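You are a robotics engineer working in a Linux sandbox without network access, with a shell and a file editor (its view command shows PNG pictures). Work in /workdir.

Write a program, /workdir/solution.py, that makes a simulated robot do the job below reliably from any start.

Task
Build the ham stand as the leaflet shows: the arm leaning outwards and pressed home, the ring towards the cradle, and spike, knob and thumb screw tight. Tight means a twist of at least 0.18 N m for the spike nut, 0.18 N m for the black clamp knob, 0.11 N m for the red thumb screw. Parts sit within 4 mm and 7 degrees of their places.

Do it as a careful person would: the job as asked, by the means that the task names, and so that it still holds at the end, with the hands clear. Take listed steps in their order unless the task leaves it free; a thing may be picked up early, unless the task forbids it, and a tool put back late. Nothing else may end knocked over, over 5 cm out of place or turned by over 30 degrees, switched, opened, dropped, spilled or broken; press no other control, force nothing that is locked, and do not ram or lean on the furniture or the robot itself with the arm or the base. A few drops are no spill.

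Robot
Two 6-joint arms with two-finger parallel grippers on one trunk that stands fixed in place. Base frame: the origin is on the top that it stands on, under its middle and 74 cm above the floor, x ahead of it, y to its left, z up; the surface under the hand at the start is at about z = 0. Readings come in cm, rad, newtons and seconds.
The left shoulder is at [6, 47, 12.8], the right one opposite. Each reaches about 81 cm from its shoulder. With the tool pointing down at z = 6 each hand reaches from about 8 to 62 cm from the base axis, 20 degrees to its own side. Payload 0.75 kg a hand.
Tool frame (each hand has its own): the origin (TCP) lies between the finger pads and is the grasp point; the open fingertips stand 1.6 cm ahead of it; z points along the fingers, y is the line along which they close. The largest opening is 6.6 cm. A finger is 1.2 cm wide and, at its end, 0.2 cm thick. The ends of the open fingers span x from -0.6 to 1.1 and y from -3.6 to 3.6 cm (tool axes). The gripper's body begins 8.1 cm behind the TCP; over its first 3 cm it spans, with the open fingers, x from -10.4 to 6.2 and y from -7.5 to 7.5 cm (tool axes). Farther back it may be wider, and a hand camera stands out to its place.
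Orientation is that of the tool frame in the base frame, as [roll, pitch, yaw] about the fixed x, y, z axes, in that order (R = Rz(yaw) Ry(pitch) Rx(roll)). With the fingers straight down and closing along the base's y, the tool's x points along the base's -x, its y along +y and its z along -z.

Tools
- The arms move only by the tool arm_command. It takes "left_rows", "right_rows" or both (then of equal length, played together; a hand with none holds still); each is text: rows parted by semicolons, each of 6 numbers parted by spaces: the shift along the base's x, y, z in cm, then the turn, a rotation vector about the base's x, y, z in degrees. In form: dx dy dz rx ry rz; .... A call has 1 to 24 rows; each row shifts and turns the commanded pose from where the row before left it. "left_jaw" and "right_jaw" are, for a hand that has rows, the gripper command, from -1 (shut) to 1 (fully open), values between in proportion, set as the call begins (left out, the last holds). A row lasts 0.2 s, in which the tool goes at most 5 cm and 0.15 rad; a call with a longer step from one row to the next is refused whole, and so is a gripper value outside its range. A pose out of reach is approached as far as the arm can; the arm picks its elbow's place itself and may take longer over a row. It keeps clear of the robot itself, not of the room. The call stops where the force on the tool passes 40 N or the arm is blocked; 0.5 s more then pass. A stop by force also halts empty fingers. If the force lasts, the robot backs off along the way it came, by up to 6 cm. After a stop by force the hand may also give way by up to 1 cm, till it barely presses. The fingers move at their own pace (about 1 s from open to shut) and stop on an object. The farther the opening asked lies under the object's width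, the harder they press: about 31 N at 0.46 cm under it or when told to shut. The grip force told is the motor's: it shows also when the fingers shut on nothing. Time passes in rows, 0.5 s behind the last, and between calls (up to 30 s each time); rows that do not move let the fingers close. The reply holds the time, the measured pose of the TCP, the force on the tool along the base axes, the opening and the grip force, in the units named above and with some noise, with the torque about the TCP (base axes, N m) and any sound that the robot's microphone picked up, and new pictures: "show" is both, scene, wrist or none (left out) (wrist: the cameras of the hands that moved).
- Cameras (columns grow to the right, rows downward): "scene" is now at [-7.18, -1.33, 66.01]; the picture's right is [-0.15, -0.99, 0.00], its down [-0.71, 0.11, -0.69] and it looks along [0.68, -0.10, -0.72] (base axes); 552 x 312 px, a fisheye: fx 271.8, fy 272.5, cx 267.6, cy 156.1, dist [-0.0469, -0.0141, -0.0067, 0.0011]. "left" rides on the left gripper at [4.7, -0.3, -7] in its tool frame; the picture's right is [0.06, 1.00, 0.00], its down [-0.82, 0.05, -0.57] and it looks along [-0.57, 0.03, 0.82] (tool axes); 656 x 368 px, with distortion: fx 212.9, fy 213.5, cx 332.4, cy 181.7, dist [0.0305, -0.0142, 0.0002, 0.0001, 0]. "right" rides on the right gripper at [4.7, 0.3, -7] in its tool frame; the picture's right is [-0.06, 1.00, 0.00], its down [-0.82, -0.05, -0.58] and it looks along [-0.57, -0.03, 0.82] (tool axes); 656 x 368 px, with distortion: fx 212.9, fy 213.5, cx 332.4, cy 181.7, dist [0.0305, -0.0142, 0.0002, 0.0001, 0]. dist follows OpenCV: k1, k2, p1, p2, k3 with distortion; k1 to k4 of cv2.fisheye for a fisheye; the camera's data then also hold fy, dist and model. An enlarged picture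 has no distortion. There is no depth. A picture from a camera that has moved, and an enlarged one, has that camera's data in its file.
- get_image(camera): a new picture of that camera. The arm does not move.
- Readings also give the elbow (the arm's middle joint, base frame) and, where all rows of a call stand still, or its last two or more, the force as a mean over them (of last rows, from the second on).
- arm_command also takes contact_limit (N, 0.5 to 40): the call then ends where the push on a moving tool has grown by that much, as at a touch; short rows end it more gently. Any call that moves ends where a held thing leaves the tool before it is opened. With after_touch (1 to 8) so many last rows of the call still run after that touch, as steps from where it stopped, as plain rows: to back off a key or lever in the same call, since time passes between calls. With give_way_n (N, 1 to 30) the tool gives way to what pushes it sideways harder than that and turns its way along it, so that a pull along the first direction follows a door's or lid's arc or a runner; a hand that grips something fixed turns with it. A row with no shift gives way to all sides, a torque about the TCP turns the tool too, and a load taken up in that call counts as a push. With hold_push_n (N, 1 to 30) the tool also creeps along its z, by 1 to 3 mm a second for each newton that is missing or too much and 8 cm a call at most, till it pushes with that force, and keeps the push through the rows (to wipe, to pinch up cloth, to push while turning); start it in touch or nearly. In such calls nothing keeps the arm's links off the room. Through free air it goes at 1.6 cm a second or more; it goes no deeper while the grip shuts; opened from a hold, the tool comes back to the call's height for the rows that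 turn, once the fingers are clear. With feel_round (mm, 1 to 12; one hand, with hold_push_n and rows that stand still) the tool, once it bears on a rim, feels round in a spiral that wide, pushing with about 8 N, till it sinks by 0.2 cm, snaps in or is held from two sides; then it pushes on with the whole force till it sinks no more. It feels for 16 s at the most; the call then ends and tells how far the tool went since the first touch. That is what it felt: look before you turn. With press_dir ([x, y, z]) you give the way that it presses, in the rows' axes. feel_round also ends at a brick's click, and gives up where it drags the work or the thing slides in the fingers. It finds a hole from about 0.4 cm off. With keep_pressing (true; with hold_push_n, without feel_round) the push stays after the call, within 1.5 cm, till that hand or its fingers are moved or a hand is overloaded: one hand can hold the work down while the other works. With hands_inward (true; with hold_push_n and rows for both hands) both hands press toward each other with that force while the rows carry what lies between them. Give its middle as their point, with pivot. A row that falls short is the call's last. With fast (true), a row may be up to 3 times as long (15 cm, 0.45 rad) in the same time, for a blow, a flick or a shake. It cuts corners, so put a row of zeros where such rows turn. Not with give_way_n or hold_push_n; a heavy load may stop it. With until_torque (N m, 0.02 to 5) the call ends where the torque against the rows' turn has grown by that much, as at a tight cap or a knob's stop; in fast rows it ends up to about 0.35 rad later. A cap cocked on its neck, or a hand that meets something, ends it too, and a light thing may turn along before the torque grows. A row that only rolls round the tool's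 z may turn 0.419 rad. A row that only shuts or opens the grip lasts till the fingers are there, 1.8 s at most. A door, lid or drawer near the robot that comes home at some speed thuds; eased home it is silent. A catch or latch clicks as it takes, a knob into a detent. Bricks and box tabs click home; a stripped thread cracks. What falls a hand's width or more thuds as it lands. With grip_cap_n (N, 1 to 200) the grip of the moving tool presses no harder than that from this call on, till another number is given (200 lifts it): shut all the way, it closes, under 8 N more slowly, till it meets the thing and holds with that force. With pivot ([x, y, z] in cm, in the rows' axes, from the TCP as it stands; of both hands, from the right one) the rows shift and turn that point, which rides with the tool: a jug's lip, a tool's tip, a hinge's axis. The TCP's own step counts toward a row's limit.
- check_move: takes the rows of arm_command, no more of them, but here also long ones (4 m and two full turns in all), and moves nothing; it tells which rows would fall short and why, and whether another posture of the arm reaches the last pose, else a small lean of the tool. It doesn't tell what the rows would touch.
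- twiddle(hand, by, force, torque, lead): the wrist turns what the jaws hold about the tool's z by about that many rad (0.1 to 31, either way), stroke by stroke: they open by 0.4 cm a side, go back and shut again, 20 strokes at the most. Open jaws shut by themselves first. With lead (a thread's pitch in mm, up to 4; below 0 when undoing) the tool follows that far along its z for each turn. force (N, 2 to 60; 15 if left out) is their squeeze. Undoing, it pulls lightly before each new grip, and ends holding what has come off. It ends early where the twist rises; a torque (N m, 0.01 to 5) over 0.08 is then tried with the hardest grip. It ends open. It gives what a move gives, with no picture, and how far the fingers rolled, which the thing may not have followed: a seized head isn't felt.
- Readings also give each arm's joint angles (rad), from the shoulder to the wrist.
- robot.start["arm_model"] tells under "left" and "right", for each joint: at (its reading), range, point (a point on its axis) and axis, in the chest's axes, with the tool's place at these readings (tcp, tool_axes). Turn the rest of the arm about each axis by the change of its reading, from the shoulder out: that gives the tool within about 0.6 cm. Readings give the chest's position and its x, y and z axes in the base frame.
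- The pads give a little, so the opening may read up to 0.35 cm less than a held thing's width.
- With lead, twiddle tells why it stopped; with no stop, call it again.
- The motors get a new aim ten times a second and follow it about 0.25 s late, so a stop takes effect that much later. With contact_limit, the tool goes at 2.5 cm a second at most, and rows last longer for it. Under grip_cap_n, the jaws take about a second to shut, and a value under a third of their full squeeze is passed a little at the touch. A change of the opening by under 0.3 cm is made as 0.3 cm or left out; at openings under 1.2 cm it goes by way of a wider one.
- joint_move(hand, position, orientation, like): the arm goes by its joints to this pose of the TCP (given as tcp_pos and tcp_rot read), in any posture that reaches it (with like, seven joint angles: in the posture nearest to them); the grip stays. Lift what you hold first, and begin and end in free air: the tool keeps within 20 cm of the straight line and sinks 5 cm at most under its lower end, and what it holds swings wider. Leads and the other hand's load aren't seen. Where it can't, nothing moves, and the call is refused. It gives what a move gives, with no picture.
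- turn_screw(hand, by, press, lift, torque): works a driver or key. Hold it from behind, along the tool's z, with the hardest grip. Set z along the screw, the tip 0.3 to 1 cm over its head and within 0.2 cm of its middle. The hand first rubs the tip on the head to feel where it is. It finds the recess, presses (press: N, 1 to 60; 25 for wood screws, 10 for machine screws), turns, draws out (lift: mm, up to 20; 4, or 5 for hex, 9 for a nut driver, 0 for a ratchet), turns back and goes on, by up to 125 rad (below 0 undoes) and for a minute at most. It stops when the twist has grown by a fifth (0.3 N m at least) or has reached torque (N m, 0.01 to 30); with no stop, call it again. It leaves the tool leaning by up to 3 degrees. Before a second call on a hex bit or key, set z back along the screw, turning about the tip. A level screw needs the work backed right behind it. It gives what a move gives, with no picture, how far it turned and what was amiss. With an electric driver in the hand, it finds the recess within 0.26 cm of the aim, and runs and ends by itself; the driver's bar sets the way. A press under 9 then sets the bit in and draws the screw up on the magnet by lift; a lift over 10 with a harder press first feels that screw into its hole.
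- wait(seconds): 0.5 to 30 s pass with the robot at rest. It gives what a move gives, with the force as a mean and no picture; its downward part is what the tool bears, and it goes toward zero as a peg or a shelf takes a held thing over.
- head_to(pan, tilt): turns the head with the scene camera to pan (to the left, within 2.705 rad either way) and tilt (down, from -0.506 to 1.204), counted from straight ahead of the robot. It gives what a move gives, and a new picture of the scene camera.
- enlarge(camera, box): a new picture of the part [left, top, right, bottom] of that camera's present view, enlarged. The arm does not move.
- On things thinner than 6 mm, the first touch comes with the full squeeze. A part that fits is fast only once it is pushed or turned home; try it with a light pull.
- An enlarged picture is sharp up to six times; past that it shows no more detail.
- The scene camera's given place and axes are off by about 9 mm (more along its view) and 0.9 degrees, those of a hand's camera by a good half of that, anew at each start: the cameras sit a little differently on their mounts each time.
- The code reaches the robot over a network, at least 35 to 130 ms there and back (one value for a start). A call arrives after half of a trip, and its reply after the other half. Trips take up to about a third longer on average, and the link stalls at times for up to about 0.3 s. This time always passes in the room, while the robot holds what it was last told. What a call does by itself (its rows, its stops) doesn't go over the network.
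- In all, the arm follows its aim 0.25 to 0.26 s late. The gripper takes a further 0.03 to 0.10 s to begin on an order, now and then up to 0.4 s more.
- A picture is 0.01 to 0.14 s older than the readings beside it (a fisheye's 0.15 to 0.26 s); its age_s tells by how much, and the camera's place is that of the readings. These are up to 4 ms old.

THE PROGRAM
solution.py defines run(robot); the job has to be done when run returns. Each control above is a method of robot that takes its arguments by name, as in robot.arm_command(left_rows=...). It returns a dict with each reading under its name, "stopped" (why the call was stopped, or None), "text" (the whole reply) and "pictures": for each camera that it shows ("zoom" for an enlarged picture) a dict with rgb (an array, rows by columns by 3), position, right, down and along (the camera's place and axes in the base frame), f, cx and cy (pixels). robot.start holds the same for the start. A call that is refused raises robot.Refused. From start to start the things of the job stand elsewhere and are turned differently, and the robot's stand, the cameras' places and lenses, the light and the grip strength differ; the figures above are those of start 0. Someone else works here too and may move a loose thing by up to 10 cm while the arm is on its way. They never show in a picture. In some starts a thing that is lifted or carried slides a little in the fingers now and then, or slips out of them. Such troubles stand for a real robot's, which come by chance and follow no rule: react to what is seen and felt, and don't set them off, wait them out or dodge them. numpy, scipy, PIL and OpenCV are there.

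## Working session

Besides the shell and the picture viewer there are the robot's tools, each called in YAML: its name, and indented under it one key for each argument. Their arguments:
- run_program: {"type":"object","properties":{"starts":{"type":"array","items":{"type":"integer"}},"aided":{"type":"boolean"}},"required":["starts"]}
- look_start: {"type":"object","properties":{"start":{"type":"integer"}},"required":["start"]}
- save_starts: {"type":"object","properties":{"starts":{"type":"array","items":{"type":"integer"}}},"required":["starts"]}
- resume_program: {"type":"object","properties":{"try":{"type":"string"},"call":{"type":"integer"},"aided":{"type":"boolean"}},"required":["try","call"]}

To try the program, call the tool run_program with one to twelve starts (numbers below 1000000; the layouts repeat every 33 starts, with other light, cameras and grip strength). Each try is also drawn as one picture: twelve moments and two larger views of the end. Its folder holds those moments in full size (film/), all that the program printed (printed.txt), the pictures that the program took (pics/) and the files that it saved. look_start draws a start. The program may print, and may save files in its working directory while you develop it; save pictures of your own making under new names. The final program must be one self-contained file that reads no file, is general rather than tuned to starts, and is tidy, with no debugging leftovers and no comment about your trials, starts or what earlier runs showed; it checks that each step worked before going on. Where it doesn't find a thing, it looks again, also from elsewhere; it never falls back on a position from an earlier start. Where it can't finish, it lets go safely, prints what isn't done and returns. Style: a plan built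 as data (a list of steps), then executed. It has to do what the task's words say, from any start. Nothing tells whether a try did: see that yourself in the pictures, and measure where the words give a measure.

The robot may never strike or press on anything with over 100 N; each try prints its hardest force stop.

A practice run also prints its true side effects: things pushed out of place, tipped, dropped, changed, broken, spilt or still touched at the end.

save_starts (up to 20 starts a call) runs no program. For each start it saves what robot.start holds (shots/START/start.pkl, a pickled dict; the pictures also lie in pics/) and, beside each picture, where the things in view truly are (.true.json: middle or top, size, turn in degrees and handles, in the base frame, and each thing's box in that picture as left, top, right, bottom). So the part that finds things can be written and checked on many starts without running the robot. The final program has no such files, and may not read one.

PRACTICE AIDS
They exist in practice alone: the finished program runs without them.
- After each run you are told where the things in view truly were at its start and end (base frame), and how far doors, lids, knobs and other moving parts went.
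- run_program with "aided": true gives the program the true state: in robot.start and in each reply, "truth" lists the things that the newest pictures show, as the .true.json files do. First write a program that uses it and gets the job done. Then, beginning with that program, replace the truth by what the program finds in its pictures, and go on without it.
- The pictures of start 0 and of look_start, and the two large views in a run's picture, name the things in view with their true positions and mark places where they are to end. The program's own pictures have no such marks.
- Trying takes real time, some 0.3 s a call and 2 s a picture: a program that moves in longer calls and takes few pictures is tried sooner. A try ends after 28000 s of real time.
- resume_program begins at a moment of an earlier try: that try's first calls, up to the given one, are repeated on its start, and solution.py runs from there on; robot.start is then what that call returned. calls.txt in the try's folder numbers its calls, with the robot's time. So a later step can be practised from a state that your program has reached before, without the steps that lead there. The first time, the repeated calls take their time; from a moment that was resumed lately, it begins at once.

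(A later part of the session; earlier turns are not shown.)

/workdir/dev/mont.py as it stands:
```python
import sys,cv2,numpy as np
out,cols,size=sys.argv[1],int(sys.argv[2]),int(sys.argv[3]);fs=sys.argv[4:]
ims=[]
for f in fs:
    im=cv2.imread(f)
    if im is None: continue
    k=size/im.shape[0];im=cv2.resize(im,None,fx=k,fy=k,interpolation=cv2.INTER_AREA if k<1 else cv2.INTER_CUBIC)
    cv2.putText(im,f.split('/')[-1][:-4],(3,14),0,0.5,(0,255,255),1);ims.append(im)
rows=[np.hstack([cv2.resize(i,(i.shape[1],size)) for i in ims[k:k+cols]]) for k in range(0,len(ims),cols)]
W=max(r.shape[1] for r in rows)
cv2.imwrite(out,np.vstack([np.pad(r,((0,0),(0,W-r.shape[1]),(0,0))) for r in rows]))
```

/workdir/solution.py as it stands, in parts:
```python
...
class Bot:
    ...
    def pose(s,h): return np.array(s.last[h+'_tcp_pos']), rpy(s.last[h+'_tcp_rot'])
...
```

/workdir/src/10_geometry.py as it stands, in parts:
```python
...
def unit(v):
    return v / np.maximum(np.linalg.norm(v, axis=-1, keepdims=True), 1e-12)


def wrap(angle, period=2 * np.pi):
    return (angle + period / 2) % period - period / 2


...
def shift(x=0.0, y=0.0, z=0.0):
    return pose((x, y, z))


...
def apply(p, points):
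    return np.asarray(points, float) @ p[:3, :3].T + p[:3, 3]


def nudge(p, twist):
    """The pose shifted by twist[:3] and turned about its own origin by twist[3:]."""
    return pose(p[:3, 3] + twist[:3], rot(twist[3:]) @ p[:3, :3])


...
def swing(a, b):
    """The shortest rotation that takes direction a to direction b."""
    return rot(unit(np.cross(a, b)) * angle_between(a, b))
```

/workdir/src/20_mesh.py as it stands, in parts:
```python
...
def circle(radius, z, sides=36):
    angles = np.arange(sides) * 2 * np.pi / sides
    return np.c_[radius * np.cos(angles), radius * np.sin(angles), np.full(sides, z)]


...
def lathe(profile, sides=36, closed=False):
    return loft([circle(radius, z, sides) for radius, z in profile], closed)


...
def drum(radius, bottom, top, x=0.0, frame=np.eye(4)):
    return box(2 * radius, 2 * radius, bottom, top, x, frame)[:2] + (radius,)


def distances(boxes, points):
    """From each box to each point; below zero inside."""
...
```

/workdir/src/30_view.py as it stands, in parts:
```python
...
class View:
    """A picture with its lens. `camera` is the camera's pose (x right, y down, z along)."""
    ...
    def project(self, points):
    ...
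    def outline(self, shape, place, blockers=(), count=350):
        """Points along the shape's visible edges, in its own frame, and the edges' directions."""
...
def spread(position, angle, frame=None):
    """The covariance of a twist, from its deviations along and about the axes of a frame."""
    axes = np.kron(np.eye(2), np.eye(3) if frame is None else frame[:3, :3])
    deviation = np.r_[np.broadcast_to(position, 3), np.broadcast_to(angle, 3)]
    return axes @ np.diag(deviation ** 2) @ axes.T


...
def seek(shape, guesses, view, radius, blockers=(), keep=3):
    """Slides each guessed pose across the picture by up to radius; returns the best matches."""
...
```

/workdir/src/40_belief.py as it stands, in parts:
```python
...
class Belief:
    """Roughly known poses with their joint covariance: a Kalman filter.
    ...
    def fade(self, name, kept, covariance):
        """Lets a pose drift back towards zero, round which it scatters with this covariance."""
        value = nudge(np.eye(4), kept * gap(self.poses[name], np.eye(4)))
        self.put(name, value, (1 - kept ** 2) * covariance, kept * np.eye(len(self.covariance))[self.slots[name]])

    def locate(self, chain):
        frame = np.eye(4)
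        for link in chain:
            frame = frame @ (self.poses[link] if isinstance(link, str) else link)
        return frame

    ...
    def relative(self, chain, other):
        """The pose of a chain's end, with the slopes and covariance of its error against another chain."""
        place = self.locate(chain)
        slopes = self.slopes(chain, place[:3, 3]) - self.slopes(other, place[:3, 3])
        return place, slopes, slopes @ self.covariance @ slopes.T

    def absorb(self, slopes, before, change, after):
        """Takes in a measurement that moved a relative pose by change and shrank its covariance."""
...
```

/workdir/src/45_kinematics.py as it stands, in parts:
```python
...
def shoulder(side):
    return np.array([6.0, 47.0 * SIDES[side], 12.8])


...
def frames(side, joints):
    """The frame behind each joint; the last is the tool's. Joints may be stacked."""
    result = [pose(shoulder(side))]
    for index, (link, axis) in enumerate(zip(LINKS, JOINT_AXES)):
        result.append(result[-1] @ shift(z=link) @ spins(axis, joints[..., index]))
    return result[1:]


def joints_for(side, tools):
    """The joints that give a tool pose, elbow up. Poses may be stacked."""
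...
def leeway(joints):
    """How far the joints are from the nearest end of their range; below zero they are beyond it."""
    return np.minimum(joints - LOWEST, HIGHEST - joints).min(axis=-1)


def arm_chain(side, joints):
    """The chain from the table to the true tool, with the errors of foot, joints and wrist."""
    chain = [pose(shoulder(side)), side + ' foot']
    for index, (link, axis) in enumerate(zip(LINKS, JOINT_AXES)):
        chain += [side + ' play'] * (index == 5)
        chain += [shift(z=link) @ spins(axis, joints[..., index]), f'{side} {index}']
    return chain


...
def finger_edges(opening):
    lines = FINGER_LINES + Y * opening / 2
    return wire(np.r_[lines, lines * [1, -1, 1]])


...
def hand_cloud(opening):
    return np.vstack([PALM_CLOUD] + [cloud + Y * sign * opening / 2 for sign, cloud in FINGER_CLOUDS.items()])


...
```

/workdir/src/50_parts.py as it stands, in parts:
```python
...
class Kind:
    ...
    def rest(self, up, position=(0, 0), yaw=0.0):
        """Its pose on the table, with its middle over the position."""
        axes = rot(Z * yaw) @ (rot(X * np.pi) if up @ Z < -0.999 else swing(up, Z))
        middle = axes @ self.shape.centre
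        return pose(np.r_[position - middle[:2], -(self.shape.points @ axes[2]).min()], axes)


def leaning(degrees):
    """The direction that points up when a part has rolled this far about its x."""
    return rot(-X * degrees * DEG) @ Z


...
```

```bash
cd /workdir && cat > src/55_world.py <<'E'


# ---------------------------------------------------------------- the world

class Trouble(Exception):
    """A step has not gone as it should."""


def rod(a, b, radius):
    return drum(radius, -radius / 2, np.linalg.norm(b - a) + radius / 2, frame=pose(a, swing(Z, b - a)))


ROBOT_BOXES = [drum(6.5, 0, 70)] + [drum(radius, 0, top, frame=pose(shoulder(side) * [1, 1, 0]))
                                    for side in SIDES for radius, top in ((10.3, 3.5), (7.5, 16))]
TABLE = box(400, 400, -10, 0)
PLAY = spread(0.07, 0.2 * DEG)


class World:
    """Where the hands and the things are believed to be, and how much room there is between them."""

    def __init__(self):
        self.belief = Belief()
        self.joints, self.openings = {}, {}
        self.carrier = {}           # for each thing: the hand or thing that it rides on, or None for the table
        self.furniture = []
        self.belief.put('scene', np.eye(4), spread((0.9, 0.9, 1.5), 0.9 * DEG))
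        for side in SIDES:
            self.belief.put(side + ' foot', np.eye(4), spread(0.5, 0.5 * DEG))
            self.belief.put(side + ' play', np.eye(4), PLAY)
            self.belief.put(side + ' lens', np.eye(4), spread(0.7, 0.6 * DEG))
            for index, (axis, error) in enumerate(zip(JOINT_AXES, (0.8, 0.5, 0.5, 2.0, 2.0, 2.0))):
                self.belief.put(f'{side} {index}', np.eye(4), spread(0.04, (0.1 + error * axis) * DEG))

    def chain(self, name):
        if name is None:
            return []
        if name in SIDES:
            return arm_chain(name, self.joints[name])
        return self.chain(self.carrier[name]) + [name]

    def place(self, name):
        return self.belief.locate(self.chain(name))

    def held_by(self, side):
        return next((name for name, carrier in self.carrier.items() if carrier == side), None)

    def lay(self, name, place, sideways, yaw, tilt=0.3 * DEG):
        """Notes that a thing lies on the table."""
        self.carrier[name] = None
        self.belief.put(name, place, spread((sideways, sideways, 0.03 + tilt), (tilt, tilt, yaw), inv(place)))

    def hand_over(self, name, carrier, doubt=0.0, offset=np.eye(4)):
        """Lets a thing ride on another carrier from where it is."""
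        place, slopes, _ = self.belief.relative(self.chain(name) + [offset], self.chain(carrier))
        self.carrier[name] = carrier
        self.belief.put(name, inv(self.place(carrier)) @ place, doubt, np.kron(np.eye(2), place[:3, :3].T) @ slopes)

    def arm_boxes(self, side):
        links = frames(side, self.joints[side])
        tool, points = links[5], [link[:3, 3] for link in links]
        return [rod(points[1], points[2], 5.0), rod(points[2], points[3], 3.5), rod(points[3], apply(tool, -11 * Z), 4.5),
                box(16.8, 15, -15, -8, -2, tool), box(4.8, self.openings[side] + 7, -8, TIP, frame=tool)]

    def obstacles(self, side=None, ignore=()):
        boxes = ROBOT_BOXES + self.furniture
        for name, carrier in self.carrier.items():
            if name not in ignore and (side is None or carrier != side):
                place = self.place(name)
                boxes.extend((place @ frame, half, radius) for frame, half, radius in KINDS[name].boxes)
        return boxes + [part for other in SIDES if side not in (None, other) for part in self.arm_boxes(other)]

    def shapes(self, without):
        """All that can hide a thing from a camera."""
        result = [KINDS[name].shape.moved(self.place(name)) for name in self.carrier if name != without]
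        for side in SIDES:
            tool, points = self.place(side), [link[:3, 3] for link in frames(side, self.joints[side])]
            result += [shape.moved(tool @ shift(y=sign * self.openings[side] / 2)) for sign, shape in FINGERS.items()]
            result.append(PALM.moved(tool @ shift(z=-1)))
            for a, b in zip([points[0] * [1, 1, 0]] + points[1:3], points[1:4]):
                result.append(lathe([(4, 0), (4, np.linalg.norm(b - a))], 6).moved(pose(a, swing(Z, b - a))))
        return result


class Space:
    """The free room of one arm, with a given opening and load, among obstacles that stand still."""

    def __init__(self, side, boxes, opening, load=np.zeros((0, 3))):
        self.side, self.boxes = side, [TABLE] + boxes
        self.points = np.r_[hand_cloud(opening), load]
        self.margins = np.r_[np.full(len(PALM_CLOUD), 0.5), np.full(len(self.points) - len(PALM_CLOUD), 0.1)]
        self.margins[len(self.points) - len(load):] = -0.1

    def room(self, joints):
        """How far the arm is from coming too near anything (3 cm at most)."""
        links = frames(self.side, joints)
        upper, elbow, wrist = (links[index][:3, 3] for index in (1, 2, 3))
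        bones = np.r_[np.linspace(upper, elbow, 11)[6:], np.linspace(elbow, wrist, 11)]
        points = apply(links[5], self.points)
        middle = apply(links[5], -8 * Z)
        gaps = distances(self.boxes, np.r_[[middle], bones])
        near = gaps[:, 0] < np.linalg.norm(points - middle, axis=1).max() + 3.5
        hand = distances([TABLE] + [part for part, chosen in zip(self.boxes[1:], near[1:]) if chosen], points)
        return min(3.0, gaps[:, 1:].min() - 5.0, (hand - self.margins).min())

    def passable(self, corners, margin):
        """Whether the arm keeps the margin along straight joint moves; near its ends less will do."""
        path = subdivide(self.side, corners, 1.5, 0.1)
        moves = np.r_[0, np.cumsum(np.abs(np.diff(path, axis=0)) @ [40, 40, 40, 20, 20, 8])]
        wanted = np.minimum(margin, np.minimum(min(self.room(path[0]), margin) + 0.1 * moves,
                                               min(self.room(path[-1]), margin) + 0.1 * (moves[-1] - moves))) - 0.15
        order = np.argsort(np.arange(len(path)) % 5, kind='stable')
        return all(self.room(path[index]) >= wanted[index] for index in order)

    def raised(self, joints, height):
        """The joints with the hand's lowest point at this height, drawn in as far as the reach demands."""
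        tool = frames(self.side, joints)[5]
        rise = max(0.0, height - apply(tool, self.points)[:, 2].min())
        inwards = unit((shoulder(self.side) - apply(tool, -WRIST * Z)) * [1, 1, 0])
        for pull in (0, 2, 4, 7, 11, 16, 22, -4, -8):
            candidate = joints_for(self.side, pose(rise * Z + pull * inwards) @ tool)
            if leeway(candidate) > min(0.0, leeway(joints)) and abs(candidate[5] - joints[5]) < 2:
                return candidate
        return joints

    def route(self, start, goal, margin=1.5):
        """The corners of a free way from start to goal, as low as it can be."""
        ways = [[]] + [[self.raised(start, height), self.raised(goal, height)] for height in (4, 7, 10, 14, 19, 25, 31)]
        random = np.random.default_rng(0)
        for _ in range(120):
            first, last = ways[random.integers(1, 8)]
            between = (first + last) / 2 + random.normal(0, [0.25, 0.35, 0.35, 0.2, 0.2, 0.5])
            ways.append([first, np.clip(between, LOWEST, HIGHEST), last])
        for share, choice in ((1.0, ways[:40]), (0.5, ways)):
            for way in choice:
                if self.passable([start, *way, goal], share * margin):
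                    return [*way, goal]
        raise Trouble(f'the {self.side} hand has no free way')


def subdivide(side, corners, step, angle):
    """Joints along straight joint moves, so close that the tool goes a step or turns an angle at most."""
    path = [corners[0]]
    for start, end in zip(corners, corners[1:]):
        tools = frames(side, np.linspace(start, end, 13))[5]
        shifts = np.linalg.norm(np.diff(tools[:, :3, 3], axis=0), axis=1)
        turns = np.linalg.norm(np.diff(tools[:, :3, :3], axis=0), axis=(1, 2)) / np.sqrt(2)
        count = int(12 * max(shifts.max() / step, turns.max() / angle) + 0.999)
        path.extend(np.linspace(start, end, count + 1)[1:])
    return np.array(path)
E
cat > src/60_hand.py <<'E'


# ---------------------------------------------------------------- moving a hand

DEAD_BAND = np.array([3.0, 6.5, 4.5, 4.0, 5.0, 5.0]) / 1000     # how far friction lets each joint trail its aim
LEVERS = np.array([40, 40, 35, 20, 20, 5])                      # about how far a joint is from what it moves


class Hand:
    """Moves one arm. Joint values are as the robot reads them; tool poses are the true ones."""

    def __init__(self, robot, world, side):
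        self.robot, self.world, self.side = robot, world, side
        self.read(robot.start)
        self.aim = self.joints      # what the motors are told
        self.goal = self.joints     # where that is meant to bring them

    def read(self, reply):
        self.reply = reply
        self.told = pose(reply[self.side + '_tcp_pos'],
                         Rotation.from_euler('xyz', reply[self.side + '_tcp_rot']).as_matrix())
        joints = joints_for(self.side, self.told)
        way = np.abs(joints - self.world.joints.get(self.side, joints)) @ LEVERS
        self.world.belief.fade(self.side + ' play', np.exp(-way / 150), PLAY)
        self.world.joints[self.side] = self.joints = joints
        self.world.openings[self.side] = self.opening = reply[self.side + '_opening']

    @property
    def tool(self):
        return self.world.place(self.side)

    def joints_to(self, tools):
        """The readings at which the true tool has these poses."""
        ideal = joints = joints_for(self.side, tools)
        for _ in range(4):
            reached = joints_for(self.side, self.world.belief.locate(arm_chain(self.side, joints)))
            joints = joints + wrap(ideal - reached)
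            joints[..., 2] = np.maximum(joints[..., 2], 0.12)
        return joints

    def command(self, aims, opening=None, **options):
        """Sends the aims as rows; returns why the robot stopped, if it did."""
        if opening is not None:
            options[self.side + '_jaw'] = float(np.clip(2 * opening / WIDEST - 1, -1, 1))
        for first in range(0, len(aims), 24):
            tools = frames(self.side, np.array([self.aim, *aims[first:first + 24]]))[5]
            rows = [gap(b, a) / [1, 1, 1, DEG, DEG, DEG] for a, b in zip(tools, tools[1:])]
            options[self.side + '_rows'] = '; '.join(' '.join(f'{value:.4f}' for value in row) for row in rows)
            self.read(self.robot.arm_command(**options))
            self.aim = aims[first:first + 24][-1]
            if self.reply['stopped']:
                self.aim = self.goal = self.joints
                return self.reply['stopped']
        return None

    def follow(self, corners, step=3.0, angle=0.11, touching=False, **options):
        """Goes through the corners with each joint's aim one dead band ahead of it."""
        start = self.goal
        path = subdivide(self.side, [start, *corners], step, angle)
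        rates = np.diff(path, axis=0, prepend=[start])[min(1, len(path) - 1):]
        leads = DEAD_BAND * np.clip(rates * LEVERS / 0.01, -1, 1)
        aims = list(path[-len(rates):] + leads)
        stopped = self.command(aims, **options)
        if stopped and not touching:
            raise Trouble(f'the {self.side} hand was stopped: {stopped}')
        if not stopped:
            self.goal = path[-1]
        if not touching:
            moved = (self.joints - path[max(0, len(path) - 4)]) * np.sign(leads[-1]) > 0.001
            self.aim = np.where(moved, self.joints + DEAD_BAND * np.sign(leads[-1]),
                                np.clip(self.aim, self.joints - DEAD_BAND, self.joints + DEAD_BAND))
            self.goal = self.joints
        return stopped

    def slide(self, *tools, step=1.5, **options):
        """Goes along straight lines through these tool poses."""
        last, between = self.world.belief.locate(arm_chain(self.side, self.goal)), []
        for tool in tools:
            twist = gap(tool, last)
            count = int(max(np.linalg.norm(twist[:3]) / step, np.linalg.norm(twist[3:]) / 0.1) * 1.05) + 1
            between += [nudge(last, twist * share) for share in np.linspace(0, 1, count + 1)[1:]]
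            last = tool
        corners = self.joints_to(np.array(between))
        if np.abs(np.diff(corners, axis=0, prepend=[self.goal])).max() > 0.7:
            raise Trouble(f'the {self.side} hand cannot follow a straight line here')
        return self.follow(corners, 1.5 * step, **options)

    def settle(self, tool, point=None, within=(0.06, 0.06, 0.1), tries=6):
        """Corrects until a point that rides with the tool is where it would be at this tool pose."""
        point = tool[:3, 3] if point is None else point
        for _ in range(tries):
            miss = apply(self.tool @ inv(tool), point) - point
            if np.all(np.abs(miss) < within) and np.linalg.norm(gap(tool, self.tool)[3:]) < 0.8 * DEG:
                break
            self.slide(tool)

    def relax(self):
        """Takes the push off the motors."""
        self.command(list(subdivide(self.side, [self.aim, self.joints], 2.0, 0.1)[1:]) or [self.aim])
        self.aim = self.goal = self.joints

    def jaw(self, opening, **options):
        self.command([self.aim], opening, **options)

    def space(self, ignore=(), opening=None):
        held = self.world.held_by(self.side)
        load = apply(self.world.belief.poses[held], KINDS[held].cloud) if held else np.zeros((0, 3))
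        return Space(self.side, self.world.obstacles(self.side, ignore), opening or self.opening, load)

    def travel(self, tool, opening=None, margin=1.5):
        """Goes to a tool pose by a free way."""
        start, goal = joints_for(self.side, self.tool), joints_for(self.side, tool)
        corners = self.space(opening=max(self.opening, opening or 0)).route(start, goal, margin)
        self.follow(self.joints_to(frames(self.side, np.array(corners))[5]), opening=opening)
E
cat > src/65_eyes.py <<'E'


# ---------------------------------------------------------------- looking

class Eyes:
    """Takes pictures and works what they show into the world."""

    def __init__(self, robot, world, hands):
        self.robot, self.world, self.hands = robot, world, hands
        self.wide = {camera: self.view(camera, picture) for camera, picture in robot.start['pictures'].items()}

    def view(self, camera, picture):
        view = View(picture)
        view.source = camera
        if camera == 'scene':
            middle = self.wide['scene'].told if 'scene' in getattr(self, 'wide', {}) else view.told
            view.mount = [middle, 'scene', inv(middle) @ view.told]
        else:
            view.mount = [LENS, camera + ' lens', inv(self.hands[camera].told @ LENS) @ view.told]
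        return self.aimed(view)

    def chain(self, view):
        return self.world.chain(None if view.source == 'scene' else view.source) + view.mount

    def aimed(self, view):
        view.camera = self.world.belief.locate(self.chain(view))
        return view

    def turn_head(self, pan, tilt):
        picture = self.robot.head_to(pan=pan, tilt=tilt)['pictures']['scene']
        del self.wide['scene']
        self.wide['scene'] = self.view('scene', picture)

    def shoot(self, camera, points=None, border=1.0):
        """A picture: the whole view, or the part round these points enlarged."""
        wide = self.aimed(self.wide[camera])
        if points is not None:
            pixels = wide.project(points)
            spare = border * wide.focal[0] / np.linalg.norm(points - wide.eye, axis=1)[:, None]
            corner = np.array([wide.width, wide.height])
            low = np.clip((pixels - spare).min(axis=0), 0, corner - 60)
            high = np.clip((pixels + spare).max(axis=0), low + 60, corner)
            if np.all(high - low < 0.9 * corner) or camera == 'scene':
                reply = self.robot.enlarge(camera=camera, box=[int(value) for value in (*low, *high)])
                return self.view(camera, reply['pictures']['zoom'])
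        return self.view(camera, self.robot.get_image(camera=camera)['pictures'][camera])

    def match(self, view, shape, chain, blockers, spin=False):
        """The best fit of a shape near where its chain puts it, and what the filter needs to take it in."""
        self.aimed(view)
        prior, slopes, covariance = self.world.belief.relative(chain, self.chain(view))
        middle = apply(prior, shape.centre)
        distance = np.linalg.norm(middle - view.eye)
        sight = pose(rotation=swing(Z, middle - view.eye))
        covariance = covariance + spread((0.012, 0.012, 0.003 * distance), 0.03 / shape.radius, sight)
        across = np.linalg.eigvalsh(sight[:3, :2].T @ covariance[:3, :3] @ sight[:3, :2])[-1] ** 0.5
        twist = np.linalg.eigvalsh(covariance[3:, 3:])[-1] ** 0.5
        blur = np.hypot(across, twist * shape.radius / 2) / distance * view.focal[0]
        if len(view.outline(shape, prior, blockers, count=120)[0]) < 12:
            return None
        starts = [prior]
        if blur > 4:
            random = np.random.default_rng(0)
            guesses = [prior] + [nudge(prior, random.multivariate_normal(np.zeros(6), covariance))
                                 for _ in range(int(min(24, blur)))]
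            starts += seek(shape, guesses, view, 3 * across, blockers)
        results = []
        for start in starts:
            place, after, support = fit(shape, prior, covariance, [view], start, blockers, np.clip(1.5 * blur, 3, 8))
            change = gap(place, prior)
            surprise = np.sqrt(change @ np.linalg.solve(covariance, change))
            results.append(Match(support - 0.004 * surprise ** 2, support, surprise, (slopes, covariance, change, after)))
        return max(results, key=lambda result: result.score)

    def observe(self, view, name, least=0.5):
        """Corrects the belief by a thing's outline. True if it is there, None if it is out of sight."""
        found = self.match(view, KINDS[name].shape, self.world.chain(name), self.world.shapes(without=name))
        if found is None:
            return None
        if found.support < least or found.surprise > 6:
            return False
        self.world.belief.absorb(*found.update)
        return True

    def observe_fingers(self, view):
        found = self.match(view, finger_edges(self.world.openings[view.source]), self.world.chain(view.source), ())
        if found is None or found.support < 0.55:
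            return False
        self.world.belief.absorb(*found.update)
        return True


@dataclass
class Match:
    score: float
    support: float
    surprise: float
    update: tuple
E
cat > dev/build.sh <<'E'
#!/bin/bash
# usage: build.sh [dev files appended after src]
cd /workdir; cat src/*.py "$@" > solution.py; python -m py_compile solution.py && wc -l solution.py; rm -rf __pycache__
E
chmod +x dev/build.sh
cat > dev/dbg.py <<'E'


# ---- development aids (not part of the final program)
import pickle, time
np.set_printoptions(precision=2, suppress=True, linewidth=220)
SHOTS = [0]
def truth_of(reply): return {t['name'].split()[-1]: t for t in reply.get('truth', [])}
_observe = Eyes.observe
_match = Eyes.match
def match_dbg(self, view, shape, chain, blockers, *a, **k):
    prior = self.world.belief.locate(chain); r = _match(self, view, shape, chain, blockers, *a, **k)
    name = next((n for n, kind in KINDS.items() if kind.shape is shape), 'fingers')
    if not hasattr(view, 'n'):
        SHOTS[0] += 1; view.n = SHOTS[0]; view.im = (255 * (view.rgb[..., ::-1] / 255.) ** .7).astype('uint8'); view.k = 0
    if r is not None:
        ch = r.update[2]
        print(f'   #{view.n} {view.source} {name} sup {r.support:.2f} surp {r.surprise:.1f} d', ch[:3], (ch[3:] / DEG).round(1))
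        p = nudge(prior, ch); pts, _ = view.outline(shape, p, blockers, count=250)
        for a in view.project(apply(p, pts)):
            cv2.circle(view.im, (int(round(a[0] * 16)), int(round(a[1] * 16))), 12, [(255, 255, 0), (255, 0, 255), (0, 255, 255), (0, 255, 0)][view.k % 4], -1, cv2.LINE_AA, 4)
        view.k += 1; cv2.putText(view.im, f'#{view.n} {name} {r.support:.2f} {r.surprise:.1f}', (3, 14 * view.k), 0, .45, (255, 0, 0), 1)
        pickle.dump(dict(rgb=view.rgb, focal=view.focal, middle=view.middle, dist=view.dist, fisheye=view.fisheye, camera=view.camera, place=p, prior=prior, cov=r.update[1], name=name, source=view.source,
                         carrier=dict(self.world.carrier), places={n: self.world.place(n) for n in list(self.world.carrier) + list(SIDES)}, joints=dict(self.world.joints), openings=dict(self.world.openings)), open(f'v{view.n:03d}_{name}.pkl', 'wb')) if KEEP else None
    cv2.imwrite(f'v{view.n:03d}.jpg', view.im)
    return r
Eyes.match = match_dbg
KEEP = True
def lay_truth(world, T, sigma=0.3):
    for n, t in T.items():
        if n == 'leaflet':
            world.furniture.append(box(19.3, 42, 0, 26.5, frame=pose(np.r_[t['centre'][:2], 0], rot(Z * (t['yaw'] + 90) * DEG))))
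            continue
        k = KINDS[n]; up = Z if t['tilt'] < 45 else leaning(102) if n == 'screw' else Y
        world.lay(n, k.rest(up, np.array(t['centre'][:2]), t['yaw'] * DEG), sigma, 2 * DEG, (0.3 if up is Z else 1.5) * DEG)
E
cat > dev/e9.py <<'E'
def facing(yaw, tilt=0):
    x = np.array([np.cos(yaw), np.sin(yaw), 0]); return np.c_[x, np.cross(-Z, x), -Z] @ rot(Y * tilt)
def setup(robot):
    world = World(); hands = {s: Hand(robot, world, s) for s in SIDES}; eyes = Eyes(robot, world, hands)
    import json, os
    s = int(os.getcwd().split('start')[-1].split('_')[0]) % 33
    T = {t['name'].split()[-1]: t for c in ('scene', 'left', 'right') for t in json.load(open(f'/workdir/shots/{s}/pics/000_{c}.true.json'))['things']}
    lay_truth(world, T)
    for s in SIDES: print('fingers', eyes.observe_fingers(eyes.wide[s]))
    return world, hands, eyes
def park(hand): hand.travel(pose((24, 50 * SIDES[hand.side], 32), facing(np.pi)), margin=3)
def run(robot):
    world, hands, eyes = setup(robot)
    for h in hands.values(): park(h)
    rng = np.random.default_rng(0)
    for s, h in hands.items():
        n = 0; base = world.place('base')
        while n < 7:
            target = apply(base, [rng.uniform(-12, 12), 0, 2]); R = rot(np.r_[rng.normal(0, .4, 2), 0]) @ facing(rng.uniform(0, 6.28))
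            tool = pose(target - R @ (np.array([4.7, 0, -7]) + rng.uniform(20, 26) * unit(np.array([-.4, 0, .9]))), R); q = joints_for(s, tool)
            if leeway(q) < .1 or h.space().room(q) < 2.9: continue
            h.travel(tool, margin=3); n += 1; print(s, q, 'miss', gap(h.tool, tool)[:3])
            v = eyes.shoot(s); eyes.observe(v, 'base')
            if n < 3: eyes.observe_fingers(v)
        for name in ('dish', 'cradle', 'nut', 'spacer') if s == 'left' else ('arm', 'ring', 'knob', 'washer', 'screw', 'holder'):
            n = 0; c = apply(world.place(name), KINDS[name].shape.centre)
            for k in range(300):
                R = rot(np.r_[rng.normal(0, .3, 2), 0]) @ facing(rng.uniform(0, 6.28))
                tool = pose(c - R @ (np.array([4.7, 0, -7]) + (12 + KINDS[name].shape.radius * 1.2) * unit(np.array([-.35, 0, .9]))), R); q = joints_for(s, tool)
                if leeway(q) < .1 or h.space().room(q) < 1.5: continue
                h.travel(tool); n += 1; m = [gap(h.tool, tool)[:3]]
                for j in range(3): h.slide(tool); m.append(gap(h.tool, tool)[:3])
                print(s, name, 'miss', *m)
                v = eyes.shoot(s, apply(world.place(name), KINDS[name].cloud)); eyes.observe(v, name)
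                if n == 3: break
        park(h)
E
dev/build.sh dev/dbg.py dev/e9.py
```

```text
1083 solution.py
```

run_program:
  starts: [0,9]
  aided: true

```text
start 0: the program ran to its end; ended at 334 s after 198 calls; force stops 0; side effects: none; picture: runs/014_start0/film.png
truly, at the start (base frame, cm): slate stand base middle [31.0, 0.0, 3.3], turned -90.0 degrees; steel drip dish middle [35.4, 31.3, 1.0], turned -131.0 degrees; black spacer middle [29.0, 43.5, 1.0], turned 88.0 degrees; steel ham cradle middle [5.4, 19.6, 2.1], turned -51.0 degrees; hoof ring middle [51.5, -40.6, 4.3], turned 94.0 degrees; thick brass washer middle [53.7, -15.0, 0.5], turned 120.0 degrees; spike nut middle [42.1, 44.1, 1.3], turned 69.0 degrees; wooden stand arm middle [21.5, -28.4, 1.7], turned 171.0 degrees; black clamp knob middle [36.4, -41.1, 1.4], turned 52.0 degrees; red thumb screw middle [10.0, -6.7, 0.9], turned 0.0 degrees; small parts holder middle [39.5, -30.0, 1.2], turned 180.0 degrees; leaflet middle [56.7, 10.4, 13.3], turned -86.0 degrees
truly, at the end (base frame, cm): slate stand base middle [31.0, 0.0, 3.3], turned -90.0 degrees; steel drip dish middle [27.0, 34.5, 1.0], turned -131.0 degrees; black spacer middle [29.0, 43.5, 1.0], turned 88.0 degrees; steel ham cradle middle [5.4, 19.6, 2.1], turned -51.0 degrees; hoof ring middle [51.5, -40.6, 4.3], turned 94.0 degrees; spike nut middle [42.1, 44.1, 1.3], turned 69.0 degrees; wooden stand arm middle [21.5, -28.4, 1.7], turned 171.0 degrees; black clamp knob middle [36.4, -41.1, 1.4], turned 52.0 degrees; red thumb screw middle [10.0, -6.7, 0.9], turned 0.0 degrees; small parts holder middle [39.5, -30.0, 1.2], turned 180.0 degrees
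 -0.18] [ 0.06 -0.03 -0.01]
   #32 right ring sup 0.70 surp 0.6 d [-0.04 -0.12 -0.05] [ 0.  -0.1  0.1]
right ring miss [ 0.01 -0.02  0.42] [-0.06  0.08  0.05] [ 0.04 -0.1   0.07] [-0.2   0.02 -0.02]
   #33 right ring sup 0.74 surp 1.1 d [ 0.   -0.17  0.01] [-0.2 -0.   0. ]
right ring miss [ 0.02 -0.01  0.14] [ 0.28 -0.06  0.06] [-0.02  0.08 -0.21] [-0.    0.11 -0.22]
   #34 right ring sup 0.74 surp 0.7 d [0.04 0.04 0.02] [ 0.  -0.1 -0.1]
right knob miss [-0.14 -0.03  0.61] [ 0.02 -0.04  0.05] [ 0.06 -0.01  0.  ] [-0.22 -0.15  0.02]
   #35 right knob sup 0.65 surp 4.1 d [-0.19 -0.11 -0.41] [-0.1  0.6 -0.5]
right knob miss [-0.03  0.19  0.02] [ 0.16  0.09 -0.1 ] [-0.05 -0.05 -0.17] [-0.16 -0.06  0.06]
   #36 right knob sup 0.65 surp 1.7 d [ 0.06 -0.01 -0.11] [-0.4 -0.3  0.2]
right knob miss [-0.13  0.04 -0.13] [0.32 0.11 0.14] [-0.01  0.04  0.03] [-0.17 -0.14  0.11]
   #37 right knob sup 0.70 surp 1.9 d [ 0.07 -0.    0.03] [-0.  -1.5  0.1]
right washer miss [ 0.02 -0.12 -0.56] [ 0.06  0.01 -0.86] [0.04 0.01 0.02] [-0.02 -0.05 -0.02]
   #38 right washer sup 0.74 surp 1.2 d [ 0.   -0.03 -0.12] [-0.3  0.8 -0. ]
right washer miss [ 0.27 -0.01  0.98] [-0.26  0.08 -0.56] [ 0.08 -0.15 -0.35] [-0.13  0.01 -0.06]
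   #39 right washer sup 0.73 surp 1.2 d [-0.01 -0.   -0.06] [ 0.5 -0.9  0.4]
right washer miss [ 0.07 -0.02  0.04] [0.06 0.07 0.04] [-0.04  0.05  0.09] [-0.05 -0.11 -0.  ]
   #40 right washer sup 0.77 surp 0.7 d [ 0.   -0.01 -0.03] [ 0.  -0.1 -0.8]
right screw miss [0.34 0.18 1.49] [ 0.18 -0.18 -0.16] [-0.2  -0.06 -0.16] [ 0.02 -0.15 -0.07]
   #41 right screw sup 0.64 surp 3.0 d [ 0.07  0.11 -0.42] [-0.4 -1.   0.1]
right screw miss [-0.1  -0.06 -0.04] [ 0.05  0.1  -0.44] [-0.11 -0.07 -0.02] [-0.    0.04 -0.08]
   #42 right screw sup 0.55 surp 2.7 d [-0.26 -0.04 -0.03] [ 1.1  0.7 -0.1]
right screw miss [0.26 0.04 0.67] [ 0.01 -0.1  -0.4 ] [-0.   -0.17 -0.19] [-0.03  0.15  0.12]
   #43 right screw sup 0.62 surp 2.5 d [ 0.16 -0.06 -0.22] [ 0.7 -0.2 -0.2]
right holder miss [-0.27  0.23  0.27] [ 0.24 -0.   -0.24] [-0.1   0.04 -0.03] [0.12 0.01 0.05]
   #44 right holder sup 0.82 surp 0.2 d [ 0.03 -0.05 -0.  ] [-0.1 -0.   0.1]
right holder miss [-0.19  0.01  0.2 ] [ 0.08 -0.14 -0.31] [ 0.01  0.1  -0.14] [-0.1   0.    0.07]
   #45 right holder sup 0.81 surp 1.0 d [0.05 0.09 0.  ] [ 0.1  0.  -0.1]
right holder miss [-0.01  0.09  0.25] [ 0.22 -0.05  0.02] [-0.11 -0.01  0.  ] [-0.09 -0.16 -0.03]
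   #46 right holder sup 0.86 surp 0.8 d [-0.02 -0.07 -0.02] [-0. -0. -0.]

start 9: the program ran to its end; ended at 333 s after 199 calls; force stops 0; side effects: none; picture: runs/014_start9/film.png
truly, at the start (base frame, cm): slate stand base middle [34.1, 6.9, 3.3], turned -91.0 degrees; steel drip dish middle [16.0, 8.9, 1.0], turned -90.0 degrees; black spacer middle [10.7, 19.5, 1.0], turned -162.0 degrees; steel ham cradle middle [18.6, 33.9, 2.1], turned 96.0 degrees; hoof ring middle [15.7, -16.9, 4.3], turned 54.0 degrees; thick brass washer middle [56.7, -14.7, 0.5], turned 32.0 degrees; spike nut middle [31.7, 55.5, 1.3], turned 58.0 degrees; wooden stand arm middle [38.8, -38.1, 1.7], turned 123.0 degrees; black clamp knob middle [26.0, -35.9, 1.4], turned -24.0 degrees; red thumb screw middle [10.7, -28.9, 0.9], turned 136.0 degrees; small parts holder middle [39.5, -25.0, 1.2], turned 180.0 degrees; leaflet middle [56.3, 16.3, 13.3], turned -85.0 degrees
truly, at the end (base frame, cm): slate stand base middle [34.1, 6.9, 3.3], turned -91.0 degrees; steel drip dish middle [16.0, 8.9, 1.0], turned -90.0 degrees; black spacer middle [10.7, 19.5, 1.0], turned -162.0 degrees; steel ham cradle middle [18.6, 33.9, 2.1], turned 96.0 degrees; hoof ring middle [15.7, -16.9, 4.3], turned 54.0 degrees; thick brass washer middle [56.7, -14.7, 0.5], turned 32.0 degrees; spike nut middle [31.7, 55.5, 1.3], turned 58.0 degrees; wooden stand arm middle [38.8, -38.1, 1.7], turned 123.0 degrees; black clamp knob middle [26.0, -35.9, 1.4], turned -24.0 degrees; red thumb screw middle [10.7, -28.9, 0.9], turned 136.0 degrees; small parts holder middle [39.5, -25.0, 1.2], turned 180.0 degrees
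.11] [-0.06 -0.11 -0.1 ]
   #32 right ring sup 0.73 surp 0.8 d [-0.03 -0.11 -0.12] [ 0.1 -0.1  0.4]
right ring miss [-0.02  0.14  0.03] [ 0.16  0.23 -0.11] [ 0.05 -0.04  0.07] [-0.06 -0.01 -0.1 ]
   #33 right ring sup 0.82 surp 0.6 d [ 0.05  0.02 -0.04] [-0.1 -0.   0. ]
right ring miss [-0.16 -0.24  0.17] [0.18 0.08 0.01] [-0.01  0.05 -0.  ] [ 0.06  0.04 -0.08]
   #34 right ring sup 0.72 surp 0.6 d [ 0.03  0.01 -0.03] [ 0.  -0.1 -0.1]
right knob miss [-0.01 -0.03  0.28] [-0.08  0.03  0.02] [-0.13 -0.04  0.  ] [-0.15 -0.05 -0.02]
   #35 right knob sup 0.66 surp 3.2 d [ 0.02 -0.09 -0.29] [ 0.3 -1.7 -0.3]
right knob miss [ 0.18 -0.04  0.02] [ 0.04  0.07 -0.02] [-0.02 -0.01  0.01] [-0.01  0.    0.04]
   #36 right knob sup 0.60 surp 2.0 d [-0.1  -0.06 -0.16] [-0.4  0.3 -0.1]
right knob miss [-0.03  0.09 -0.01] [-0.04  0.07 -0.06] [-0.03 -0.   -0.08] [-0.05 -0.13  0.05]
   #37 right knob sup 0.59 surp 1.3 d [-0.01  0.01 -0.1 ] [-0.4 -0.3 -0.2]
right washer miss [-0.25  0.16 -0.83] [ 0.12 -0.01 -0.75] [ 0.1  -0.06 -0.09] [-0.17 -0.07 -0.05]
   #38 right washer sup 0.81 surp 1.0 d [-0.14  0.01 -0.11] [-0.1  0.7  0.3]
right washer miss [0.1  0.07 0.85] [ 0.11  0.09 -0.2 ] [ 0.08 -0.01 -0.4 ] [-0.21 -0.08 -0.24]
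   #39 right washer sup 0.75 surp 1.5 d [ 0.07 -0.01 -0.09] [ 0.3 -0.9 -0.2]
right washer miss [0.17 0.01 0.14] [-0.18  0.17  0.13] [ 0.01 -0.08 -0.02] [-0.12 -0.11 -0.07]
   #40 right washer sup 0.81 surp 0.6 d [-0.01  0.01  0.02] [-0.2  0.2 -0.8]
right screw miss [0.53 0.12 1.55] [-0.    0.02  0.04] [-0.01  0.02 -0.  ] [-0.13 -0.1  -0.06]
   #41 right screw sup 0.61 surp 2.6 d [ 0.06 -0.02 -0.28] [-1.5  1.3  0.4]
right screw miss [-0.08  0.22  0.04] [ 0.11 -0.03  0.04] [-0.11 -0.11 -0.04] [-0.05  0.01 -0.09]
   #42 right screw sup 0.56 surp 2.4 d [-0.14  0.01 -0.16] [ 0.7  0.8 -0.1]
right screw miss [0.14 0.05 0.09] [0.03 0.11 0.02] [ 0.05 -0.1  -0.02] [-0.11 -0.24 -0.03]
   #43 right screw sup 0.60 surp 3.2 d [ 0.15 -0.2  -0.16] [-0.  -0.8 -0.1]
right holder miss [-0.18 -0.14 -0.56] [-0.    0.1  -0.14] [ 0.22  0.13 -0.12] [ 0.01  0.08 -0.13]
   #44 right holder sup 0.94 surp 0.6 d [0.04 0.1  0.02] [-0.1 -0.2 -0. ]
right holder miss [-0.33 -0.14  0.35] [0.19 0.08 0.03] [-0.   -0.02 -0.42] [-0.12 -0.   -0.04]
   #45 right holder sup 0.96 surp 1.4 d [ 0.07 -0.13  0.04] [-0.  -0.1 -0.2]
right holder miss [ 0.06 -0.12  0.55] [ 0.03  0.11 -0.  ] [-0.09  0.03  0.05] [ 0.08  0.1  -0.17]
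   #46 right holder sup 0.82 surp 0.8 d [ 0.02 -0.04 -0.  ] [-0.1 -0.  -0.1]
```

```bash
cd /workdir
grep '#' runs/014_start0/printed.txt | head -34 | cut -c1-100; echo; grep '#' runs/014_start9/printed.txt | head -36| cut -c1-100; python dev/mont.py tmp/a.png 5 240 runs/014_start0/v0{01,03,05,09,10,14,16,19,22,29,32,35,38,41,42}.jpg
```

```text
   #1 left fingers sup 0.86 surp 2.0 d [ 0.32 -0.8   0.31] [-1.   0.2 -0.2]
   #2 right fingers sup 0.88 surp 0.8 d [-0.02 -0.06  0.21] [-0.2 -0.1  0.4]
   #3 left base sup 0.79 surp 1.8 d [ 0.36  0.86 -0.78] [ 2.9 -0.5 -0.8]
   #3 left fingers sup 0.86 surp 2.3 d [ 0.01 -0.02 -0.05] [-0.3  0.2 -0.2]
   #4 left base sup 0.91 surp 1.1 d [-0.09 -0.13  0.15] [-0.7 -0.3  0. ]
   #4 left fingers sup 0.87 surp 1.0 d [-0.01  0.    0.01] [-0.1 -0.1 -0.1]
   #5 left base sup 0.80 surp 2.0 d [-0.1  -0.08  0.09] [-0.3 -0.3  0.1]
   #6 left base sup 0.63 surp 1.1 d [0.   0.04 0.04] [ 0.1 -0.1  0.1]
   #7 left base sup 0.75 surp 1.1 d [0.16 0.02 0.05] [-0.1 -0.2  0. ]
   #8 left base sup 0.80 surp 0.8 d [0.03 0.04 0.01] [ 0.2 -0.   0.1]
   #9 left base sup 0.83 surp 2.1 d [ 0.11 -0.05 -0.  ] [ 0.1  0.1 -0.2]
   #10 left dish sup 0.08 surp 3.2 d [ 0.83 -0.22  0.67] [ 0.  -0.9  0.1]
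   #11 left dish sup 0.07 surp 3.2 d [ 1.45 -0.32 -0.06] [-0.1 -0.3 -0.3]
   #12 left dish sup 0.03 surp 0.6 d [ 0.15 -0.08 -0.01] [ 0.2  0.1 -0.1]
   #13 left cradle sup 0.86 surp 0.5 d [ 0.16 -0.01 -0.02] [-0.1  0.1 -0.1]
   #14 left cradle sup 0.92 surp 1.3 d [-0.03 -0.03 -0.11] [ 0.2  0.  -0.2]
   #15 left cradle sup 0.72 surp 1.8 d [ 0.15  0.04 -0.09] [ 0.1  0.1 -0.1]
   #16 left nut sup 0.16 surp 2.0 d [ 0.27 -0.53 -0.24] [-0.1  1.  -2.4]
   #17 left nut sup 0.22 surp 3.6 d [ 1.32 -1.12  0.17] [ 0.2  0.1 -2.5]
   #18 left nut sup 0.13 surp 4.1 d [ 1.77 -0.25  0.22] [0.8 1.3 1.3]
   #19 left spacer sup 0.81 surp 1.3 d [ 0.31  0.06 -0.15] [ 0.2 -0.4 -0.7]
   #20 left spacer sup 0.80 surp 0.9 d [ 0.05  0.03 -0.  ] [ 0.6 -0.1  0.1]
   #21 left spacer sup 0.88 surp 1.3 d [ 0.06  0.02 -0.08] [-0.1 -0.2  0.1]
   #22 right base sup 0.81 surp 2.2 d [1.27 0.88 0.4 ] [ 1.  -2.8 -3.2]
   #22 right fingers sup 0.88 surp 1.6 d [ 0.    0.03 -0.  ] [-0.   0.1  0.1]
   #23 right base sup 0.77 surp 1.4 d [-0.24  0.25 -0.11] [ 0.2  0.6 -0. ]
   #23 right fingers sup 0.85 surp 1.9 d [-0.03 -0.   -0.01] [-0.2 -0.1  0.1]
   #24 right base sup 0.70 surp 1.0 d [-0.08 -0.04  0.03] [0.  0.2 0.2]
   #25 right base sup 0.70 surp 1.8 d [ 0.03  0.05 -0.17] [ 0.  -0.  -0.1]
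   #26 right base sup 0.75 surp 1.5 d [-0.03 -0.12 -0.03] [-0.1 -0.1 -0.2]
   #27 right base sup 0.84 surp 1.6 d [ 0.04  0.06 -0.1 ] [ 0.1 -0.2 -0.2]
   #28 right base sup 0.91 surp 1.5 d [-0.17  0.01  0.05] [-0.1  0.1  0.2]
   #29 right arm sup 0.71 surp 3.4 d [-0.12 -0.34  0.09] [-0.  -4.9 -0.5]
   #30 right arm sup 0.63 surp 2.1 d [-0.28  0.29  0.08] [0.4 0.7 0.5]

   #1 left fingers sup 0.92 surp 1.1 d [-0.11 -0.01 -0.2 ] [-0.2  0.6 -0.4]
   #2 right fingers sup 0.90 surp 0.8 d [-0.18  0.22 -0.46] [ 0.  -0.1 -0.1]
   #3 left base sup 0.73 surp 1.1 d [-0.25 -0.5   0.45] [-0.1 -1.4 -2.6]
   #3 left fingers sup 0.90 surp 2.4 d [ 0.04 -0.01 -0.03] [ 0.1  0.2 -0.1]
   #4 left base sup 0.81 surp 0.7 d [ 0.    0.01 -0.12] [0.1 0.9 0.1]
   #4 left fingers sup 0.90 surp 1.8 d [-0.01 -0.01 -0.02] [ 0.  -0.1 -0.1]
   #5 left base sup 0.87 surp 0.5 d [-0.05  0.02 -0.  ] [-0.1 -0.  -0. ]
   #6 left base sup 0.79 surp 0.4 d [-0.03  0.03 -0.03] [0.  0.  0.1]
   #7 left base sup 0.83 surp 0.8 d [-0.03 -0.11  0.01] [-0.2  0.  -0.2]
   #8 left base sup 0.83 surp 1.1 d [-0.04 -0.02 -0.03] [-0.2  0.1  0.1]
   #9 left base sup 0.82 surp 1.3 d [ 0.1  -0.12  0.09] [-0.  -0.2 -0.1]
   #10 left dish sup 0.88 surp 4.9 d [ 0.05 -0.31  0.68] [ 0.   0.3 -0.5]
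   #11 left dish sup 0.83 surp 2.4 d [-0.04 -0.15  0.12] [ 0.1 -0.4  0.1]
   #12 left dish sup 0.59 surp 7.3 d [ 0.33  1.19 -0.34] [ 0.2 -0.3  0. ]
   #13 left cradle sup 0.87 surp 3.5 d [-0.04  0.17 -0.48] [ 0.2 -1.   0. ]
   #14 left cradle sup 0.75 surp 1.1 d [-0.07 -0.07 -0.03] [-0.3  0.2 -0.2]
   #15 left cradle sup 0.70 surp 1.7 d [ 0.06  0.18 -0.07] [ 0.1 -0.1  0.1]
   #16 left nut sup 0.23 surp 3.7 d [ 0.7  -1.19  0.15] [1.3 1.6 1.7]
   #17 left nut sup 0.21 surp 3.5 d [ 0.94 -1.07 -0.11] [-1.6 -1.2 -0.6]
   #18 left nut sup 0.23 surp 2.9 d [ 0.42  0.77 -0.11] [ 0.3  0.  -4. ]
   #19 left spacer sup 0.87 surp 3.0 d [-0.28  0.01 -0.34] [ 0.4 -0.2 -0.1]
   #20 left spacer sup 0.78 surp 2.9 d [ 0.17 -0.07 -0.15] [ 0.3 -0.4 -0.5]
   #21 left spacer sup 0.80 surp 2.3 d [ 0.07  0.12 -0.15] [ 0.6 -0.2 -0.2]
   #22 right base sup 0.74 surp 1.0 d [0.08 0.7  0.92] [ 0.9 -0.8 -0.1]
   #22 right fingers sup 0.92 surp 2.1 d [ 0.02 -0.03 -0.01] [0.  0.1 0.2]
   #23 right base sup 0.81 surp 1.7 d [-0.29 -0.26 -0.49] [-0.8  0.5 -0.2]
   #23 right fingers sup 0.89 surp 2.2 d [-0.03  0.03  0.01] [ 0.1  0.  -0.1]
   #24 right base sup 0.83 surp 2.0 d [-0.07 -0.03 -0.05] [ 0.4 -0.1  0.1]
   #25 right base sup 0.80 surp 1.3 d [0.14 0.05 0.06] [-0.1 -0.2 -0. ]
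   #26 right base sup 0.79 surp 0.9 d [ 0.05  0.06 -0.02] [-0.  -0.1 -0.1]
   #27 right base sup 0.84 surp 1.6 d [-0.12 -0.04 -0.06] [ 0.1  0.1 -0. ]
   #28 right base sup 0.71 surp 1.1 d [0.09 0.1  0.04] [ 0.1 -0.   0. ]
   #29 right arm sup 0.66 surp 1.0 d [-0.04 -0.03 -0.01] [ 1.4  0.1 -1.1]
   #30 right arm sup 0.72 surp 3.4 d [-0.01  0.03 -0.09] [-0.9  0.3  0.8]
   #31 right arm sup 0.81 surp 1.4 d [-0.06  0.03 -0.14] [0.1 0.3 0. ]
   #32 right ring sup 0.73 surp 0.8 d [-0.03 -0.11 -0.12] [ 0.1 -0.1  0.4]
```

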